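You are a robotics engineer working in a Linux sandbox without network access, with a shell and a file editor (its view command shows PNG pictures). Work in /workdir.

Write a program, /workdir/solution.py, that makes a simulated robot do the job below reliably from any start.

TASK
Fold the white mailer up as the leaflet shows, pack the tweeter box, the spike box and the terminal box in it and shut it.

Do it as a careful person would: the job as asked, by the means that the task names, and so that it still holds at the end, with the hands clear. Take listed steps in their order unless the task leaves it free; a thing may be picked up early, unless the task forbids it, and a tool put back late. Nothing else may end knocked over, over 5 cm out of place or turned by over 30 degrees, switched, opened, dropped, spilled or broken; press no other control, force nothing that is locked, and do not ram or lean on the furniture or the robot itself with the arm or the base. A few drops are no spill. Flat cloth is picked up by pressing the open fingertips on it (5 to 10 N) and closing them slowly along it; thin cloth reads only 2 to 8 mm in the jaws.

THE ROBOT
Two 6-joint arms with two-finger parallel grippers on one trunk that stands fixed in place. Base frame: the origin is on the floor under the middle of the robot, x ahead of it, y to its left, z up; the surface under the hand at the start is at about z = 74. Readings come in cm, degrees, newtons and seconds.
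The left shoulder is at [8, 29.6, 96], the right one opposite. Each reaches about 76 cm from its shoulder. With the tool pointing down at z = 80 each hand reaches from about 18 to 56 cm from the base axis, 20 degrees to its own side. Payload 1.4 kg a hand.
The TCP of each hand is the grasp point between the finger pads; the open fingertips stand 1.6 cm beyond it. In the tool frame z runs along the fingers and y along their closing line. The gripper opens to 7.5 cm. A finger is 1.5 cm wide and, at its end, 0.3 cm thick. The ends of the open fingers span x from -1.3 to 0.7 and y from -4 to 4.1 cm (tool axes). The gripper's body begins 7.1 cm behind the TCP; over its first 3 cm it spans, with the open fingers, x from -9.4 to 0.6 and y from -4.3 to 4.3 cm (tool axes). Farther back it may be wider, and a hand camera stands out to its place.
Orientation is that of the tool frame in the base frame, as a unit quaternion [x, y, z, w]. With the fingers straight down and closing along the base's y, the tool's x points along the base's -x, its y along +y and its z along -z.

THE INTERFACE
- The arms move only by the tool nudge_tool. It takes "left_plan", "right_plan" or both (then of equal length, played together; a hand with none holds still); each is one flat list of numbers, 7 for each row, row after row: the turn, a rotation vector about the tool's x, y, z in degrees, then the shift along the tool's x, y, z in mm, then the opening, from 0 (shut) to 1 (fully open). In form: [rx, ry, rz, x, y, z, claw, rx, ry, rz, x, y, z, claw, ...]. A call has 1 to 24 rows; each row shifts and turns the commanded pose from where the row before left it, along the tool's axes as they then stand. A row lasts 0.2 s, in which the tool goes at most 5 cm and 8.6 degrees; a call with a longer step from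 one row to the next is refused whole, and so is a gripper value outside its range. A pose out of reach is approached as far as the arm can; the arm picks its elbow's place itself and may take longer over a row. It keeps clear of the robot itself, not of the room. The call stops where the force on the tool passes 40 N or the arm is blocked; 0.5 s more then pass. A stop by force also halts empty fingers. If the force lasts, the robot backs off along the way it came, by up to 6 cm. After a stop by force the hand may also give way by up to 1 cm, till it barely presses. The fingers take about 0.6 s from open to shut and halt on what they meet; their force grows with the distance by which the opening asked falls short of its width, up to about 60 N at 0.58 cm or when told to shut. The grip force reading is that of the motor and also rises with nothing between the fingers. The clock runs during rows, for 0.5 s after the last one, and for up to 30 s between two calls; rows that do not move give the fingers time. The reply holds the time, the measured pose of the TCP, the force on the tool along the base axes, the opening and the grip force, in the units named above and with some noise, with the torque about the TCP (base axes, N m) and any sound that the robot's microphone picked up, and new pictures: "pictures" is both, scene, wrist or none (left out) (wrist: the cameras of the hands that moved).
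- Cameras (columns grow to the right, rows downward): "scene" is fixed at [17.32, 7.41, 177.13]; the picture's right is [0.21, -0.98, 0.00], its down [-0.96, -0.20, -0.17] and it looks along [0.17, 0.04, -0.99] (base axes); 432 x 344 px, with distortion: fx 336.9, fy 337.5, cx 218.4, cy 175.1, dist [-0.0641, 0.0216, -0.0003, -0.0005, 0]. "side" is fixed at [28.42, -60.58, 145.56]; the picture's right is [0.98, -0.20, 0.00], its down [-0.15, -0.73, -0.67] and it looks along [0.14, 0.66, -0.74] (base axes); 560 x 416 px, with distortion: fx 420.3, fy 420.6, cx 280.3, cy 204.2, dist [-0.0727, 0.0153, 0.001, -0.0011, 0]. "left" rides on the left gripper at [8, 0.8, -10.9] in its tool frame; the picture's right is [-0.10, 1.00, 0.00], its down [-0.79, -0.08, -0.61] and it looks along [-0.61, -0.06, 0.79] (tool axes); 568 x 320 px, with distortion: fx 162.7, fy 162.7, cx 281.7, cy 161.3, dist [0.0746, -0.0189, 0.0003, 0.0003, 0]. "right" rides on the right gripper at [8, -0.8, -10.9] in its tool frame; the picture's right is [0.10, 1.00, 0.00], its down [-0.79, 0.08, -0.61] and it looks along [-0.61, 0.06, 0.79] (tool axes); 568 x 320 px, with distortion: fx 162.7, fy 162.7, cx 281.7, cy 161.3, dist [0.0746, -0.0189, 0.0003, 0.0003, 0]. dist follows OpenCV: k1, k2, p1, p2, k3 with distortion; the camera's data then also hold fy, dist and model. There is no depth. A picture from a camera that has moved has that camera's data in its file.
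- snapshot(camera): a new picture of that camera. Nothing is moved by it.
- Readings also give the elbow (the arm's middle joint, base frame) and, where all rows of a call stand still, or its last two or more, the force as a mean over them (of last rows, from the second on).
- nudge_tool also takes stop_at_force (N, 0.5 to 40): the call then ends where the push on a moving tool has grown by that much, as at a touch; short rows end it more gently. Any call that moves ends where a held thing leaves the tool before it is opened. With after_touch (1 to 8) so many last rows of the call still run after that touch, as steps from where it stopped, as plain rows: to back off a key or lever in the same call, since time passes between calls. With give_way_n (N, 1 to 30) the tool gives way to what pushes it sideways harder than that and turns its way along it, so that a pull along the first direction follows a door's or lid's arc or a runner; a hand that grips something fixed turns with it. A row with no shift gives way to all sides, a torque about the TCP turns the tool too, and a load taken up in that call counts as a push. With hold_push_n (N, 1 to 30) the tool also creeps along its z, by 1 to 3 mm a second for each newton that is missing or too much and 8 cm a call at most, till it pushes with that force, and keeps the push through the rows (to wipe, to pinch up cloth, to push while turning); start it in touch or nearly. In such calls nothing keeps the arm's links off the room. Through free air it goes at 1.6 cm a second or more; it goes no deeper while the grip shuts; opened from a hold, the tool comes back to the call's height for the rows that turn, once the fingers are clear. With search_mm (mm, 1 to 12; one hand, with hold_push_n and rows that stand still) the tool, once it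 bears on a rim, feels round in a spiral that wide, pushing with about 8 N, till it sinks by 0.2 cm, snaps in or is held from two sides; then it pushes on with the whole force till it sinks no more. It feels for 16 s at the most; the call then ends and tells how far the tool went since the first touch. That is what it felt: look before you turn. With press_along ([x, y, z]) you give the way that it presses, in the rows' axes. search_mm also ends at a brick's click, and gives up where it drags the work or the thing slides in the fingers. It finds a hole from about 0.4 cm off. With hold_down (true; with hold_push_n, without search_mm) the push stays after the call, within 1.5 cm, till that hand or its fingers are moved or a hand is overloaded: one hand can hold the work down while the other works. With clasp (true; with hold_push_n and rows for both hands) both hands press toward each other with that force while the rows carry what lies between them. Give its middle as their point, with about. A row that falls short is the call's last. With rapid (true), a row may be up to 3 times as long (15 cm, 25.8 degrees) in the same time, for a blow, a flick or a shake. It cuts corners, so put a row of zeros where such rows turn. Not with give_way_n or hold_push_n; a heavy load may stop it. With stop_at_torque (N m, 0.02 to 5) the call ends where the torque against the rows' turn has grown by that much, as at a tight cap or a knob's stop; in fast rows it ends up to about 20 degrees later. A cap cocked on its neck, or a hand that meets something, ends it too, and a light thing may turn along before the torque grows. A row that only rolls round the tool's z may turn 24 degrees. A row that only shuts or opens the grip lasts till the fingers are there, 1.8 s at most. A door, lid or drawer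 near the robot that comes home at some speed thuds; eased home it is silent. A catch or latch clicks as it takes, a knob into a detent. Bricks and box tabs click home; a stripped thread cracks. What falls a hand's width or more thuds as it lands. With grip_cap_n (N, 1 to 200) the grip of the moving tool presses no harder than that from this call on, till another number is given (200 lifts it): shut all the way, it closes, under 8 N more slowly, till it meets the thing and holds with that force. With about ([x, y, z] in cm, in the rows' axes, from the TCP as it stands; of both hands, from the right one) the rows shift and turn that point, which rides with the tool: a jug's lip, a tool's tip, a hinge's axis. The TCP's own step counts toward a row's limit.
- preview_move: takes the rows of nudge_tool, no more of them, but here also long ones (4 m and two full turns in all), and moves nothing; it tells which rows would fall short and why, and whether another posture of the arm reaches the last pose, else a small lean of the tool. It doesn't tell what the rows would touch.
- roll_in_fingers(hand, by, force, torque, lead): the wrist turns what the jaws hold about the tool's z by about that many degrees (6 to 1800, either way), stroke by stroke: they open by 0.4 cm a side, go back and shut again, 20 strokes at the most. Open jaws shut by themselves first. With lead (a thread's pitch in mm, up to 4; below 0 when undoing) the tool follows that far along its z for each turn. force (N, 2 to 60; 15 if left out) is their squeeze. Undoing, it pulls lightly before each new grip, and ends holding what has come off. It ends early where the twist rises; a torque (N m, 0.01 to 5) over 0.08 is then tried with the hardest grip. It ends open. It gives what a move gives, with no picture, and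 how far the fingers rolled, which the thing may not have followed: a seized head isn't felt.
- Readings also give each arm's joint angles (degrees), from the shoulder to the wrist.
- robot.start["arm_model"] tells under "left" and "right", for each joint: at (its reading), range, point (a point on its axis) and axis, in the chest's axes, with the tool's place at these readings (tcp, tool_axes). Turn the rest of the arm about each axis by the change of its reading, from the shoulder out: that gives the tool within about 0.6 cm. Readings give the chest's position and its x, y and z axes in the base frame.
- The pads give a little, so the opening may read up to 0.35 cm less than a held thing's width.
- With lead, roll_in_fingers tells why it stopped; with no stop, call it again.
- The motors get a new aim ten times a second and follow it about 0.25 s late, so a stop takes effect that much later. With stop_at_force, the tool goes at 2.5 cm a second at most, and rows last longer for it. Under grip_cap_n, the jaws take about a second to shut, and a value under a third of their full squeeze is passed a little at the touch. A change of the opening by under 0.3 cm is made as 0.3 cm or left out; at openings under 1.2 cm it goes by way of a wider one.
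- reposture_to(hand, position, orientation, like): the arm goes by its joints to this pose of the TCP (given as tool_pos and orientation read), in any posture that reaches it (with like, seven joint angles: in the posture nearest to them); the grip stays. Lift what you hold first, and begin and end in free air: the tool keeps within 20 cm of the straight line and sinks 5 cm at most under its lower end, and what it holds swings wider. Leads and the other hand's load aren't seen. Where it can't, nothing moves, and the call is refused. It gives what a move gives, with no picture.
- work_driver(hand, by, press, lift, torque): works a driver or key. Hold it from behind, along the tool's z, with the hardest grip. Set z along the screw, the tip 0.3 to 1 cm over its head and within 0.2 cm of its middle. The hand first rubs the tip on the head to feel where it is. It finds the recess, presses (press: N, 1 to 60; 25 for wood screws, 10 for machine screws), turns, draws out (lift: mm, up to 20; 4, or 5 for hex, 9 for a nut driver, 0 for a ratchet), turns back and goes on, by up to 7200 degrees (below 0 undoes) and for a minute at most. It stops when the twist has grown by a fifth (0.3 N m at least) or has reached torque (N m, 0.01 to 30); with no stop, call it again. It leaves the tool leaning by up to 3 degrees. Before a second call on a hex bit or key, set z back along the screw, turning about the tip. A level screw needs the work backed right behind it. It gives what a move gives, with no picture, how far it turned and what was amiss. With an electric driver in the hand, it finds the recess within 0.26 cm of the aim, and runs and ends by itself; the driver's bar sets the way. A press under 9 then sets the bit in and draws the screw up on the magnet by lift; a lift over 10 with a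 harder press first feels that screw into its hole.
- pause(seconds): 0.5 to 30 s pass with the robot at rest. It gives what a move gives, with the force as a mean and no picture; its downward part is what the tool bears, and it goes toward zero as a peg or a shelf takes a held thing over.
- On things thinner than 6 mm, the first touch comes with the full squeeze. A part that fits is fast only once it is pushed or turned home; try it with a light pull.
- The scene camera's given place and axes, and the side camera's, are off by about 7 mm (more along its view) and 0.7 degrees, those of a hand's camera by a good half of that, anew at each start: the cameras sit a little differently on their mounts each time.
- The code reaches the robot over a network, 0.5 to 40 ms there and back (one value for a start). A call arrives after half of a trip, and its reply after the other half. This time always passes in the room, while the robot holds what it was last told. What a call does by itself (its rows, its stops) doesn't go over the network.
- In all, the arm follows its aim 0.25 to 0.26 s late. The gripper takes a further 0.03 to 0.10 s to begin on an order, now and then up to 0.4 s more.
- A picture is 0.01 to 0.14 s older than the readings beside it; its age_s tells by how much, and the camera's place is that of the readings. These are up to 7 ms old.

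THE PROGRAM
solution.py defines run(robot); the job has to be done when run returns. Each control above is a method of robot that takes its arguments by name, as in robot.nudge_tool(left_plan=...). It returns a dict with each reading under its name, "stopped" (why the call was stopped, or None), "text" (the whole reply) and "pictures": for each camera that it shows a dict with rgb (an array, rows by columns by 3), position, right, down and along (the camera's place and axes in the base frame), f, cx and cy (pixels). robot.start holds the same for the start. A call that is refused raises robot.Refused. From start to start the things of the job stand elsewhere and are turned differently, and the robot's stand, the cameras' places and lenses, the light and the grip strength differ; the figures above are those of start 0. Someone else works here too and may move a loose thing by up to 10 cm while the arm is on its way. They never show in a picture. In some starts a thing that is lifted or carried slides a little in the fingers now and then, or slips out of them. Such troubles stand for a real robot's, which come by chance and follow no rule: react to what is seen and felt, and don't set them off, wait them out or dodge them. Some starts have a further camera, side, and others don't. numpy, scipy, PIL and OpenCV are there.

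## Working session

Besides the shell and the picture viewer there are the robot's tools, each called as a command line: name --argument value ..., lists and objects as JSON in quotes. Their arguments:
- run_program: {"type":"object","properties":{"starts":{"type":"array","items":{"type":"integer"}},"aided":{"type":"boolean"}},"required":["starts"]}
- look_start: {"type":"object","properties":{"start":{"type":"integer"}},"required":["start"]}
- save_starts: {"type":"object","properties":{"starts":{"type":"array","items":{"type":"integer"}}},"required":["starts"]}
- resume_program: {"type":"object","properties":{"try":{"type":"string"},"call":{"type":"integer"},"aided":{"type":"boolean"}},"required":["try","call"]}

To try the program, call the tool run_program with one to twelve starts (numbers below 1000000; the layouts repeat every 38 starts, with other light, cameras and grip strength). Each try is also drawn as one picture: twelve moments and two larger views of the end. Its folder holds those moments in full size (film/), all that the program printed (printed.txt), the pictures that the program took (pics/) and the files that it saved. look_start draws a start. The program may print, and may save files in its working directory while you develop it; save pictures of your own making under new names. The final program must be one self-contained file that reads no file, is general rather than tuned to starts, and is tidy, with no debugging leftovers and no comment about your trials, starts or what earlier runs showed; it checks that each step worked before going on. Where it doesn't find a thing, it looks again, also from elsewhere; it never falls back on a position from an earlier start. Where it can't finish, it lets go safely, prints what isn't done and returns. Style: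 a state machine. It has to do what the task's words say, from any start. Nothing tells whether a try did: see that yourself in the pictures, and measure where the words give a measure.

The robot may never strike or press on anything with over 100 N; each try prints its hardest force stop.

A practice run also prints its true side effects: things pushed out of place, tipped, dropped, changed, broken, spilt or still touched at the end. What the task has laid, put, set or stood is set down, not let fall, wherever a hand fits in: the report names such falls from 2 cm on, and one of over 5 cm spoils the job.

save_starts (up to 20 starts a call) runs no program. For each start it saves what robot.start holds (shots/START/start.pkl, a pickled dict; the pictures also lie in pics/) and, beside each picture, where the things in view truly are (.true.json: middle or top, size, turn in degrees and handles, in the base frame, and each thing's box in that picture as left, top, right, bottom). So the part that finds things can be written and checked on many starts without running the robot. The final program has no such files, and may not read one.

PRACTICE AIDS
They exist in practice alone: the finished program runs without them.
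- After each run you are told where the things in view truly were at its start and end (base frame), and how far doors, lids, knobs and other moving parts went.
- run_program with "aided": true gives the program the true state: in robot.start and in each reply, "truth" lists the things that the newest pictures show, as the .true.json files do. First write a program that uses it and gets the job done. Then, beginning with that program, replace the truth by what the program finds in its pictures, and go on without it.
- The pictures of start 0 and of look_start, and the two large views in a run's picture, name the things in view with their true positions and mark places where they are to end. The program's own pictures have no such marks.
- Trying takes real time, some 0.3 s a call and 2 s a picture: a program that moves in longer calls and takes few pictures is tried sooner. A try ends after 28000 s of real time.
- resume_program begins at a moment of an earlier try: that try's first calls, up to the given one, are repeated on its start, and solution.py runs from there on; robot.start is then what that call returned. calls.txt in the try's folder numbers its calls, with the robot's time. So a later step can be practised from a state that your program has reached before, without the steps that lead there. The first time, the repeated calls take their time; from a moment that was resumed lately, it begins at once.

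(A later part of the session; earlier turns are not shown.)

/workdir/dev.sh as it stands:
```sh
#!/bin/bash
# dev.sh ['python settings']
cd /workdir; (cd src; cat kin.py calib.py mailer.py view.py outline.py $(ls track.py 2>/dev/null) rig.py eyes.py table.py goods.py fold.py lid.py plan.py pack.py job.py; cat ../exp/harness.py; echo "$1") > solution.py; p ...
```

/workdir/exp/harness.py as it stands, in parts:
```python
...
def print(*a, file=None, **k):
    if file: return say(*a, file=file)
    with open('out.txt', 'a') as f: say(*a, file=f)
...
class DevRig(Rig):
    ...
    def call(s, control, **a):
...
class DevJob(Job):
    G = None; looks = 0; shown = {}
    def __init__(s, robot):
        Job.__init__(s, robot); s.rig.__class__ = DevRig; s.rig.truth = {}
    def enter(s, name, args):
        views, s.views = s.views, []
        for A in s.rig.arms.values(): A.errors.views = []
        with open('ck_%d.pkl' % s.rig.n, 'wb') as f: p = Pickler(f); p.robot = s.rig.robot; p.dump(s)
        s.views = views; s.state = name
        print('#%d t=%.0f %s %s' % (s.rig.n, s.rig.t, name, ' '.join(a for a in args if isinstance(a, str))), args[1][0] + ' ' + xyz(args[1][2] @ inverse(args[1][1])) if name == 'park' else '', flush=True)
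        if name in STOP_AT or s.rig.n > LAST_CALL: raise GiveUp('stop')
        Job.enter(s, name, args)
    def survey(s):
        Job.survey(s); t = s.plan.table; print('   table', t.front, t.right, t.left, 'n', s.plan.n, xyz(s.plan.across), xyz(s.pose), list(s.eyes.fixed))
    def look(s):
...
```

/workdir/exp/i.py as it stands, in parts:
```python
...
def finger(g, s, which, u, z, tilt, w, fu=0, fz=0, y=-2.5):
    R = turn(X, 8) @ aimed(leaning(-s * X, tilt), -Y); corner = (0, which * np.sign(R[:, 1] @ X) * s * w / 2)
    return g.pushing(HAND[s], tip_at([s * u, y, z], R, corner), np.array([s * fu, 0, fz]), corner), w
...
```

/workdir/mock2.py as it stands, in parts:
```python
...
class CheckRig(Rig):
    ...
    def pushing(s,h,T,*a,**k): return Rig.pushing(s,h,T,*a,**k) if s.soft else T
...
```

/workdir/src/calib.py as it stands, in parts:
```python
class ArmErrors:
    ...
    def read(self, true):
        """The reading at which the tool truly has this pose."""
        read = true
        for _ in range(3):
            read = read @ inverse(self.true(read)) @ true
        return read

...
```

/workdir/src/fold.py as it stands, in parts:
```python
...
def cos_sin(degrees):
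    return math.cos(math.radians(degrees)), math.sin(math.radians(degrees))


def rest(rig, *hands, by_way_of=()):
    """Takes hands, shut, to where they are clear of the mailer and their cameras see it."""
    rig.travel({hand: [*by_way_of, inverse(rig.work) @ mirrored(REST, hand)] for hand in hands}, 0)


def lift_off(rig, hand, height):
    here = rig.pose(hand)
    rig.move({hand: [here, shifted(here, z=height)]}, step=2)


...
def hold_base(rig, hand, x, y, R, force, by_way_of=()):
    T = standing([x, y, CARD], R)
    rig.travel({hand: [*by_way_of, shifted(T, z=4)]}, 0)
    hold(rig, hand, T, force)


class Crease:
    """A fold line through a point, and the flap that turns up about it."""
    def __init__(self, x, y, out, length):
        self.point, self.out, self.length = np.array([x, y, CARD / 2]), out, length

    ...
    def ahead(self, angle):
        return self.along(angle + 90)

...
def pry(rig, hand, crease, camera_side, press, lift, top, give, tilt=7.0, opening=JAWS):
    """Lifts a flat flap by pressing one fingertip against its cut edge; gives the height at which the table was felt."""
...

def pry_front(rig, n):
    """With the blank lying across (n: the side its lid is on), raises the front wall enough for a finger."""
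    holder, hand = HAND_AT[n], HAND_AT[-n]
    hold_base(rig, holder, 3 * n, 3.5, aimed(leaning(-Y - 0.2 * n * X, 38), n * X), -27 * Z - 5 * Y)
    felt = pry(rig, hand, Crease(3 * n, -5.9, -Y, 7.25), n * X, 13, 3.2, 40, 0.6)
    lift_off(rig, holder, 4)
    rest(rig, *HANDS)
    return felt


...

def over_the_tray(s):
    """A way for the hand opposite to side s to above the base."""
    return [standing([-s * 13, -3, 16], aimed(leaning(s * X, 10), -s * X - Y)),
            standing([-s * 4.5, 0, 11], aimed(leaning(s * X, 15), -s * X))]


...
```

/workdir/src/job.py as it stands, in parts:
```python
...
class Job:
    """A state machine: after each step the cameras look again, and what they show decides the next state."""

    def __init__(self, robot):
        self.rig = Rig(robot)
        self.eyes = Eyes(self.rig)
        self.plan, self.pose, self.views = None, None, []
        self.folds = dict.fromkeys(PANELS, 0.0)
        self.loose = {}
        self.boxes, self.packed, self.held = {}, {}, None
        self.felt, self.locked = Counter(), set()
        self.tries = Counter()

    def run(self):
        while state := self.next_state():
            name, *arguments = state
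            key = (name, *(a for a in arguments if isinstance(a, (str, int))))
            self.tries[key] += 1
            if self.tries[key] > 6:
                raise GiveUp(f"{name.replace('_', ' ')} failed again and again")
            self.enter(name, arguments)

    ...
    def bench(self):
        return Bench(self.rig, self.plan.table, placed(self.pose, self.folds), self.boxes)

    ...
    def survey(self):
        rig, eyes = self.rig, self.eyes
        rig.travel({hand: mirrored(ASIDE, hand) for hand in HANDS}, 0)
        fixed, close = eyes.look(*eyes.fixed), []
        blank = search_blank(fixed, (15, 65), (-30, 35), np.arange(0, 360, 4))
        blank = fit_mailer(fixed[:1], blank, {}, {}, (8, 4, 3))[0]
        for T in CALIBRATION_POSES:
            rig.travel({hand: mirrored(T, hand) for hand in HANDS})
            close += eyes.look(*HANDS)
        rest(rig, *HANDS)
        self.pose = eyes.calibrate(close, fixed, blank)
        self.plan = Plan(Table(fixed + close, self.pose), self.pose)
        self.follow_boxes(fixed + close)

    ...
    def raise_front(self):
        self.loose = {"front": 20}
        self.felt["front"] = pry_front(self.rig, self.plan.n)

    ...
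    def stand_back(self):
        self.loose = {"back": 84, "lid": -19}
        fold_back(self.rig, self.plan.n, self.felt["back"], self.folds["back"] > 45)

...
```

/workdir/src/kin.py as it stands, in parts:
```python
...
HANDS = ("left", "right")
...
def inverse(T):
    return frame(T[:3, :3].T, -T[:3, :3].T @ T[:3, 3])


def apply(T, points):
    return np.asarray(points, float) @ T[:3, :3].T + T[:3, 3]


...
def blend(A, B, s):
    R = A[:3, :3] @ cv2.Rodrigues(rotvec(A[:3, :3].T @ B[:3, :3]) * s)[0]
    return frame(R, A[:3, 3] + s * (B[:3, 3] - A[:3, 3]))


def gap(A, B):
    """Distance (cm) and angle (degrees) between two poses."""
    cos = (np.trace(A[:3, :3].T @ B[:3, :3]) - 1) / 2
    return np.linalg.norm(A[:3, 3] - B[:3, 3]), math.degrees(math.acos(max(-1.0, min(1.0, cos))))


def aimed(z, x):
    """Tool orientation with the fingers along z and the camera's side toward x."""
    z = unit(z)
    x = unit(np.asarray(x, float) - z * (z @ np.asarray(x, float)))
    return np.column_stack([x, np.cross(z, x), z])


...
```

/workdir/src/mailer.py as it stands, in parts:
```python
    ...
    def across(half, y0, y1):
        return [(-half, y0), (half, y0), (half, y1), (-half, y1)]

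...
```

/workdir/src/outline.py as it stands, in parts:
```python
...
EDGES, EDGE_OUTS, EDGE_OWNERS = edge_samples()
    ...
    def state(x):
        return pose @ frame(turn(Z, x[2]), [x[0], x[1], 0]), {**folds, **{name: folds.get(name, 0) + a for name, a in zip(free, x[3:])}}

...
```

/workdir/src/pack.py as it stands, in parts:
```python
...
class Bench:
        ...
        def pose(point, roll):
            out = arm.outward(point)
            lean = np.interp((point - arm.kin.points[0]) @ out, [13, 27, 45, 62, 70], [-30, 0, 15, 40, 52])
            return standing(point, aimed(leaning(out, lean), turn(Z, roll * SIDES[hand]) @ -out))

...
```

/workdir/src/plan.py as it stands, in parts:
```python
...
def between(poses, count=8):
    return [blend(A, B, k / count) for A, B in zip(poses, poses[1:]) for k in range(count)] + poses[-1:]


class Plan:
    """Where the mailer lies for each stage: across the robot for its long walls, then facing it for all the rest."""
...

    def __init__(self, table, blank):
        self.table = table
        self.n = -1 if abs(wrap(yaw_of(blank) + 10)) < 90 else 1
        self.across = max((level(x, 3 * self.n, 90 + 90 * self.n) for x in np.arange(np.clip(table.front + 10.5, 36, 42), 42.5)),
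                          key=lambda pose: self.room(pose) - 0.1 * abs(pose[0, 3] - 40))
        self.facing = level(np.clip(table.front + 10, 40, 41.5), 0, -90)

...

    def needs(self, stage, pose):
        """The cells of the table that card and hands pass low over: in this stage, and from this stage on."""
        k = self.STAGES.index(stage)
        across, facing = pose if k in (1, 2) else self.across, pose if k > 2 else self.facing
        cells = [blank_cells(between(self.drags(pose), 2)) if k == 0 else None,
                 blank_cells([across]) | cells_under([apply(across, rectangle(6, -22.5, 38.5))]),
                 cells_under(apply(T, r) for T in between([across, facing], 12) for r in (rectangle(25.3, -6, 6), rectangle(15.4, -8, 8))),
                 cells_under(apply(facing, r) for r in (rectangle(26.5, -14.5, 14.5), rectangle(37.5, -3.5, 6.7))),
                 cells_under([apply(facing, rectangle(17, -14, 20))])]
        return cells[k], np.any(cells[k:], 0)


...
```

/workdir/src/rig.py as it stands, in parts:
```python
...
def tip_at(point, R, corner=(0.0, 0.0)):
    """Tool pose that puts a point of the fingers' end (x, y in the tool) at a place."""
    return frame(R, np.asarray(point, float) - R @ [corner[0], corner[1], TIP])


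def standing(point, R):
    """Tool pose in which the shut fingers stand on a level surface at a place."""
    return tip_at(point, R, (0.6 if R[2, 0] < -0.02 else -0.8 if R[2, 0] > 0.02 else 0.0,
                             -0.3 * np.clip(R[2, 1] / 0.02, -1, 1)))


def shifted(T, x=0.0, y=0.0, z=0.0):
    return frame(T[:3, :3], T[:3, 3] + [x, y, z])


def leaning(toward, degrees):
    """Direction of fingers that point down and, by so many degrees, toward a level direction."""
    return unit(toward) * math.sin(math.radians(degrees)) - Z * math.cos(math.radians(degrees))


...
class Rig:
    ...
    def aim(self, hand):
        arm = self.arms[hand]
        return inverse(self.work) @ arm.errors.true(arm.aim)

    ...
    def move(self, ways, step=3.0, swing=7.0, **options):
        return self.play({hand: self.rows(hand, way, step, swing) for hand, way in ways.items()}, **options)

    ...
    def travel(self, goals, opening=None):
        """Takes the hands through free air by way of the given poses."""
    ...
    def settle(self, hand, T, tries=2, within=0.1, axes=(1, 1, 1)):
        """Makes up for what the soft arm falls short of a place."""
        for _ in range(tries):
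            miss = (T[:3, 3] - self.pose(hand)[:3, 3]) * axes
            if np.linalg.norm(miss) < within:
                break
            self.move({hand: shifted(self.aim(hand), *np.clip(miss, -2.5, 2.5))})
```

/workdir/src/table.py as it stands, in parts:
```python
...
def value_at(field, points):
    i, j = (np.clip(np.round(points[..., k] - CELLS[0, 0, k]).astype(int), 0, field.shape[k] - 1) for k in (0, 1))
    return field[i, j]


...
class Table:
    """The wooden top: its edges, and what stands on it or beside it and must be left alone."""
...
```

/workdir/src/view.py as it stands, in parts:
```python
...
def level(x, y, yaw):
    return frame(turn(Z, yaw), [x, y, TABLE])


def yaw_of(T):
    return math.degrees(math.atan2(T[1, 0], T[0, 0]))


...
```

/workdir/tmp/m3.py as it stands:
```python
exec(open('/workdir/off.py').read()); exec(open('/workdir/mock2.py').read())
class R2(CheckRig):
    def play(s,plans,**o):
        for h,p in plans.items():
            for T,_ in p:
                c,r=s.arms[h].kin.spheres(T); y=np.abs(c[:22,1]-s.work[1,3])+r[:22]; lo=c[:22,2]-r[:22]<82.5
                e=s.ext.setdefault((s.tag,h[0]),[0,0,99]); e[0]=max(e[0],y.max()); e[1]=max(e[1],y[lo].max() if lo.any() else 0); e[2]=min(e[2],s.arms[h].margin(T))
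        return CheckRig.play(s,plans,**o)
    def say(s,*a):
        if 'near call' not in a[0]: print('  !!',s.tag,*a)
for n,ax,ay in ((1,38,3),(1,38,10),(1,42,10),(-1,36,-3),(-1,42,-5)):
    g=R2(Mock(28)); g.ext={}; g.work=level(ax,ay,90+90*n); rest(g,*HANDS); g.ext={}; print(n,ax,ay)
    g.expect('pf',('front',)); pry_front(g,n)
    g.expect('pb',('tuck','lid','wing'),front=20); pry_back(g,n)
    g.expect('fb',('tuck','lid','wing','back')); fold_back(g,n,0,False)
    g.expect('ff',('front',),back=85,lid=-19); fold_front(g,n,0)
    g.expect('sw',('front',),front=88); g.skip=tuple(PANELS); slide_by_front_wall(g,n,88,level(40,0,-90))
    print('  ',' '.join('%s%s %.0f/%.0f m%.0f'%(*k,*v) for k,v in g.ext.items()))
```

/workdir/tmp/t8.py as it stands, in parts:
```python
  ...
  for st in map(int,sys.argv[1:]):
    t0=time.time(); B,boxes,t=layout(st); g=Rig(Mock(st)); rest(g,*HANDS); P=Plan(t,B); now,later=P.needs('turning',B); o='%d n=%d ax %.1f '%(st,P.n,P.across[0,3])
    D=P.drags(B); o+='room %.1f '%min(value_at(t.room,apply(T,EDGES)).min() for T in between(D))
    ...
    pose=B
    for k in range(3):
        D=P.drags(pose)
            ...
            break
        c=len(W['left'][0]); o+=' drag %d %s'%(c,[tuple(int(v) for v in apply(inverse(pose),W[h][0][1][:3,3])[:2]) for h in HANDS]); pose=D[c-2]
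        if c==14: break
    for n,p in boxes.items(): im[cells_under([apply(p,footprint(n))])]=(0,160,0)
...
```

```bash
cd /workdir; cp -r src tmp/src_n; python3 - <<'E'
def sub(f,a,b,c=1):
    s=open(f).read(); assert a in s,(f,a); open(f,'w').write(s.replace(a,b,c))
s=open('src/fold.py').read()
a=s.index('def pry_front'); b=s.index('def over_the_tray')
s=s[:a]+'''def pry_front(rig):
    """With the blank lying across and its lid to the left, raises the front wall enough for a finger."""
    hold_base(rig, "left", -3, 3.5, aimed(leaning(0.2 * X - Y, 38), -X), -27 * Z - 5 * Y)
    felt = pry(rig, "right", Crease(-3, -5.9, -Y, 7.25), -X, 13, 3.2, 40, 0.6)
    lift_off(rig, "left", 4)
    rest(rig, *HANDS)
    return felt


def hold_for_back(rig):
    hold_base(rig, "right", -3, -2.8, aimed(leaning(Y, 38), -X), -25 * Z + 4 * Y)


def pry_back(rig):
    """Raises back wall, lid and tuck together by the tuck's edge."""
    hold_for_back(rig)
    felt = pry(rig, "left", Crease(-3, 12.6, Y, 18.7), -X, 10, 1.1, 40, 0.7)
    lift_off(rig, "right", 4)
    rest(rig, *HANDS)
    return felt


def fold_back(rig, felt, raised):
    """Gets a finger under the lid, raises it, then breaks the back wall's crease far over so that it stays upright."""
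    hand, crease = "left", Crease(-3, 5.9, Y, 7.3)

    def at(y, z, lean):
        return tip_at([-3, y, z + felt], aimed(leaning(-Y, lean), -X))

    def behind(angle, radius=5.5):
        return at(*crease.at(angle, radius, -0.3)[1:], np.interp(angle, [0, 30, 60, 90, 160], [50, 64, 66, 55, 30]))

    hold_for_back(rig)
    if not raised:
        rig.travel({hand: [shifted(behind(2.5, 27), z=9), shifted(behind(2.5, 27.5), z=3)]}, 0)
        rig.move({hand: [behind(2.5, 27), behind(3, 23.5)]}, step=1.5)
        rig.move({hand: [behind(a, 22.5) for a in range(10, 111, 10)] + [behind(a, 21) for a in range(95, 49, -15)]}, step=3.5)
    else:
        rig.travel({hand: at(28, 9, 55)}, 0)
    rig.move({hand: [at(22, 8, 64), at(17, 4, 66)]}, step=3.5)
    rig.move({hand: [at(10.8, 2.7, 66), behind(45, 5.2), behind(58, 5.2)]}, step=1.5)
    rig.move({hand: [rig.pushing(hand, behind(a), crease.ahead(a) * np.interp(a, [60, 80, 130, 150, 160], [1.5, 3.5, 5, 18, 24]))
                     for a in range(70, 161, 10)]}, step=1.2)
    rig.call("pause", seconds=4)
    rig.move({hand: [behind(a) for a in range(150, 69, -20)] + [shifted(behind(70), y=7)]}, step=2)
    lift_off(rig, "right", 4)
    rest(rig, hand, by_way_of=[at(26, 9, 50)])
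    rest(rig, "right")


ROUND_THE_LID = [standing([-14, 16, 23], aimed(leaning(X - Y, 35), -X)), standing([-14, 3, 23], aimed(leaning(X, 20), -X)),
                 standing([-4, 0.5, 14], aimed(-Z, -X))]


def fold_front(rig, felt):
    """Breaks the front wall's crease far over, just past the fingers that hold the base."""
    hand, crease = "right", Crease(-1, -5.9, -Y, 7.25)

    def behind(angle, radius=5.3):
        return tip_at(crease.at(angle, radius, -0.3) + felt * Z, aimed(leaning(Y, np.interp(angle, [0, 90, 160], [52, 58, 42])), -X))

    hold_base(rig, "left", -4, 2.6, aimed(-Z, -X), -25 * Z - 3 * Y, ROUND_THE_LID)
    rig.travel({hand: [shifted(behind(8, 9), y=-3, z=5), behind(8, 9)]}, 0)
    rig.settle(hand, behind(8, 9), 1)
    rig.move({hand: [behind(9, 5.6)] + [rig.pushing(hand, behind(a), crease.ahead(a) * np.interp(a, [130, 150, 160], [3.5, 16, 20]))
                                        for a in range(20, 161, 10)]}, step=1.2)
    rig.call("pause", seconds=3)
    rig.move({hand: [behind(a) for a in range(150, 69, -20)] + [shifted(behind(70), y=-5)]}, step=2)
    here = rig.pose("left")
    rig.move({"left": [here, shifted(here, y=-1.5, z=3), shifted(here, y=-2, z=10)]}, step=2.5)
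    rest(rig, "left", by_way_of=ROUND_THE_LID[::-1])
    rest(rig, hand, by_way_of=[standing([-1, -22, 12], aimed(leaning(Y, 30), -X))])


def slide_by_front_wall(rig, front, goal):
    """Takes the mailer by its standing front wall and slides it over the table to a pose."""
    hand, start = "left", rig.work
    grip = tip_at(Crease(-5, -5.9, -Y, 7.25).at(front, 4.9, 0), aimed(leaning(X, 15), -X))
    way = ROUND_THE_LID[:2] if yaw_of(start) > -45 else []
    rig.travel({hand: [*way, shifted(grip, y=2, z=8), shifted(grip, z=4)]}, 4.5)
    rig.move({hand: grip}, step=1.5)
    rig.settle(hand, grip, 1, 0.2)
    rig.move({hand: 0}, grip_cap_n=200)
    held = rig.aim(hand)
    rig.move({hand: [inverse(start) @ blend(start, goal, (1 - cos_sin(a)[0]) / 2) @ held for a in range(9, 181, 9)]}, step=2.5, swing=8)
    rig.work = goal
    rig.move({hand: 4.5})
    lift_off(rig, hand, 7)
    rest(rig, hand, by_way_of=[shifted(rig.aim(hand), x=-12, y=-1, z=4)])


'''+s[b:]
open('src/fold.py','w').write(s)
s=open('src/job.py').read()
s=s.replace('self.rig, self.plan.n, ','self.rig, ').replace('self.rig, self.plan.n)','self.rig)')
open('src/job.py','w').write(s)
s=open('src/plan.py').read()
a=s.index('    def __init__(self, table, blank)'); b=s.index('    def needs')
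s=s[:a]+'''    def __init__(self, table):
        self.table = table
        self.across = max((level(x, -3, 0) for x in np.arange(np.clip(table.front + 10.5, 36, 42), 42.5)),
                          key=lambda pose: self.room(pose) - 0.1 * abs(pose[0, 3] - 40))
        self.facing = level(np.clip(table.front + 10, 40, 41.5), 0, -90)

    def room(self, pose):
        """How far, up to 3 cm, the flat blank keeps from what stands round it."""
        return min(value_at(self.table.room, apply(pose, EDGES)).min(), 3)

    def drags(self, pose):
        """The poses by way of which the flat blank is turned across, clear of what stands round it."""
        straight = between([pose, self.across], max(6, round(gap(pose, self.across)[1] / 7.5)))
        shifts = [max(np.arange(-12, 12.5), key=lambda x: self.room(shifted(T, x=x)) - 0.1 * abs(x)) for T in straight[1:-1]]
        shifts = np.r_[0, np.convolve(shifts, [0.25, 0.5, 0.25], "same"), 0]
        return [shifted(T, x=x) for T, x in zip(straight, shifts)]

'''+s[b:]
open('src/plan.py','w').write(s)
sub('src/job.py','Plan(Table(fixed + close, self.pose), self.pose)','Plan(Table(fixed + close, self.pose))')
sub('exp/harness.py',"'n', s.plan.n, ","")
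s=open('tmp/t8.py').read()
s=s.replace('Plan(t,B)','Plan(t)').replace("'%d n=%d ax %.1f '%(st,P.n,P.across[0,3])","'%d '%st").replace("if c==14: break","if c==len(D)+1: break").replace("for k in range(3):","for k in range(4):").replace("' drag %d %s'%(c,[tuple(int(v) for v in apply(inverse(pose),W[h][0][1][:3,3])[:2]) for h in HANDS])","' d%d/%d'%(c,len(D)+1)")
open('tmp/t8.py','w').write(s)
s=open('tmp/m3.py').read()
s=s.replace('(g,n)','(g)').replace('(g,n,','(g,').replace('((1,38,3),(1,38,10),(1,42,10),(-1,36,-3),(-1,42,-5))','((-1,36,-3),(-1,42,-3))').replace("if 'near call' not in a[0]:","if n==-1 and ax==42 or 'near call' not in a[0]:")
open('tmp/m3.py','w').write(s)
E
python3 tmp/m3.py; (python3 tmp/t8.py $(seq 0 2 37) > tmp/t80.txt 2>&1 &) ; python3 tmp/t8.py $(seq 1 2 37) > tmp/t81.txt 2>&1; sleep 8; sort -n tmp/t80.txt tmp/t81.txt | sed 's/ park / p/g; s/, /,/g; s/array//g; s/ p[0-9]*$//; s/room/r/; s/| //g' | paste -sd'|' | cut -c1-3000
```

```text
-1 36 -3
   pfl 37/14 m29 pfr 31/16 m29 pbr 31/13 m29 pbl 37/34 m25 fbr 31/13 m29 fbl 54/54 m22 ffl 43/7 m17 ffr 37/34 m29 swl 42/9 m18
-1 42 -3
  !! ff near call 38 l plate-lid 0.1 r2
  !! ff near call 39 l plate-lid -0.1 r0
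  !! ff near call 43 l plate-lid -0.0 r0
   pfl 37/14 m29 pfr 31/16 m25 pbr 31/13 m29 pbl 37/34 m20 fbr 31/13 m29 fbl 54/54 m18 ffl 39/7 m4 ffr 36/34 m29 swl 39/9 m13
0 r 1.7 sp pr te pr  d10/10 3s|1 r 5.5 sp pr  d13/13 3s|2 r 2.7 sp pr tw pl  d11/11 2s|3 r 1.5 sp pr te pl  d16/16 4s|4 r 3.5 sp pr te pl  d11/11 2s|5 r 2.5 sp pr te pr  d17/18 d8/8 5s|6 r 0.5 sp pr te pr  d21/21 3s|7 r 2.5 te pr tw pl  d15/16 d8/8 5s|8 r 1.5 sp pr te pr tw pl  d16/16 3s|9 r 2.5 sp pl te pr tw pl  d8/8 6s|10 r 2.5 sp pr te pr  d9/9 2s|11 r 0.5 sp pr te pr tw pl  d9/9 4s|12 r 1.5 tw pl  d15/15 1s|13 r 3.5 sp pr tw pl  d8/8 3s|14 r 3.5 sp pr tw pl  d11/11 2s|15 r 2.3 sp pr te pr tw pl  d21/22 d8/8 8s|16 r 3.5 te pr tw pl  d8/8 2s|17 r 2.5 sp pr te pr tw pl  d12/12 5s|18 r 3.1 sp pr te pr tw pl  d13/14 d8/8 3s|19 r 2.5 sp pr tw pl  d11/11 3s|20 r 2.5 sp pr  d15/15 2s|21 r 1.5 sp pr sp pr te STUCK now=1.5 later=-5.9 d17/18 d8/8 8s|22 r 2.5 te pr  d13/13 2s|23 r 7.5 sp pr te pr te pl  d8/8 5s|24 r 2.5 sp pr te pr tw pl  d14/15 d8/8 3s|25 r 3.5 tw pl  d15/16 d8/8 4s|26 r 2.5 te pr  d13/14 d8/8 2s|27 r 3.5 te pr tw pl  d14/15 d8/8 4s|28 r 4.5 sp pr te pr tw pl  d14/14 3s|29 r 1.5 sp pr te pr  d10/10 3s|30 r 4.5 sp draw r sp pr tw pl  d13/13 3s|31 r 2.7 sp pr te pr  d15/16 d8/8 5s|32 r 0.5 sp pr tw pl  d19/20 d8/8 3s|33 r 0.5 sp pr te pr  d17/17 3s|34 r 0.5 te pr tw pl  d17/17 2s|35 r 2.5 sp pr tw pl  d14/15 d8/8 5s|36 r 3.5 sp pr tw pl  d18/19 d8/8 3s|37 r 4.5 sp pr te pr  d10/10 3s
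```

```bash
cd /workdir; python3 - <<'E'
def sub(f,a,b,c=1):
    s=open(f).read(); assert a in s,(f,a); open(f,'w').write(s.replace(a,b,c))
sub('src/job.py','if self.tries[key] > 6:','if self.tries[key] > self.TRIES:')
sub('src/job.py','''decides the next state."""
''','''decides the next state."""
    TRIES = 6
''')
sub('exp/harness.py',"    G = None; looks","    TRIES = 4; G = None; looks")
sub('exp/harness.py',"        print('#%d t=%.0f %s %s' % (s.rig.n, s.rig.t, name, ' '.join(a for a in args if isinstance(a, str)))","        print('#%d %s %s' % (s.rig.n, name, ' '.join(a.split()[0] for a in args if isinstance(a, str)))")
E
cat > o.sh <<'E'
#!/bin/bash
# o.sh [RUN]: out.txt of the newest (or given) run, all starts, compact
r=${1:-$(ls /workdir/runs | tail -1 | cut -c1-3)}
for d in /workdir/runs/$r*; do echo "== $(basename $d)"; python3 - $d/out.txt <<'P'
import sys,re
t=open(sys.argv[1]).read()
t=re.sub(r' hand out of reach,\s*: row [\d, ]+\(row \d+: ',' OOR ',t); t=re.sub(r'the arm |cm and |\.0 degrees\)?|degrees\)?','',t)
print(re.sub(r' +',' ',t.replace('\n',' ')).replace(' #','\n#') if len(sys.argv)>2 else re.sub(r' +',' ',t.replace('\n',' ')))
P
done
E
./dev.sh "LAST_CALL=1000"
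```

```text
(no output)
```

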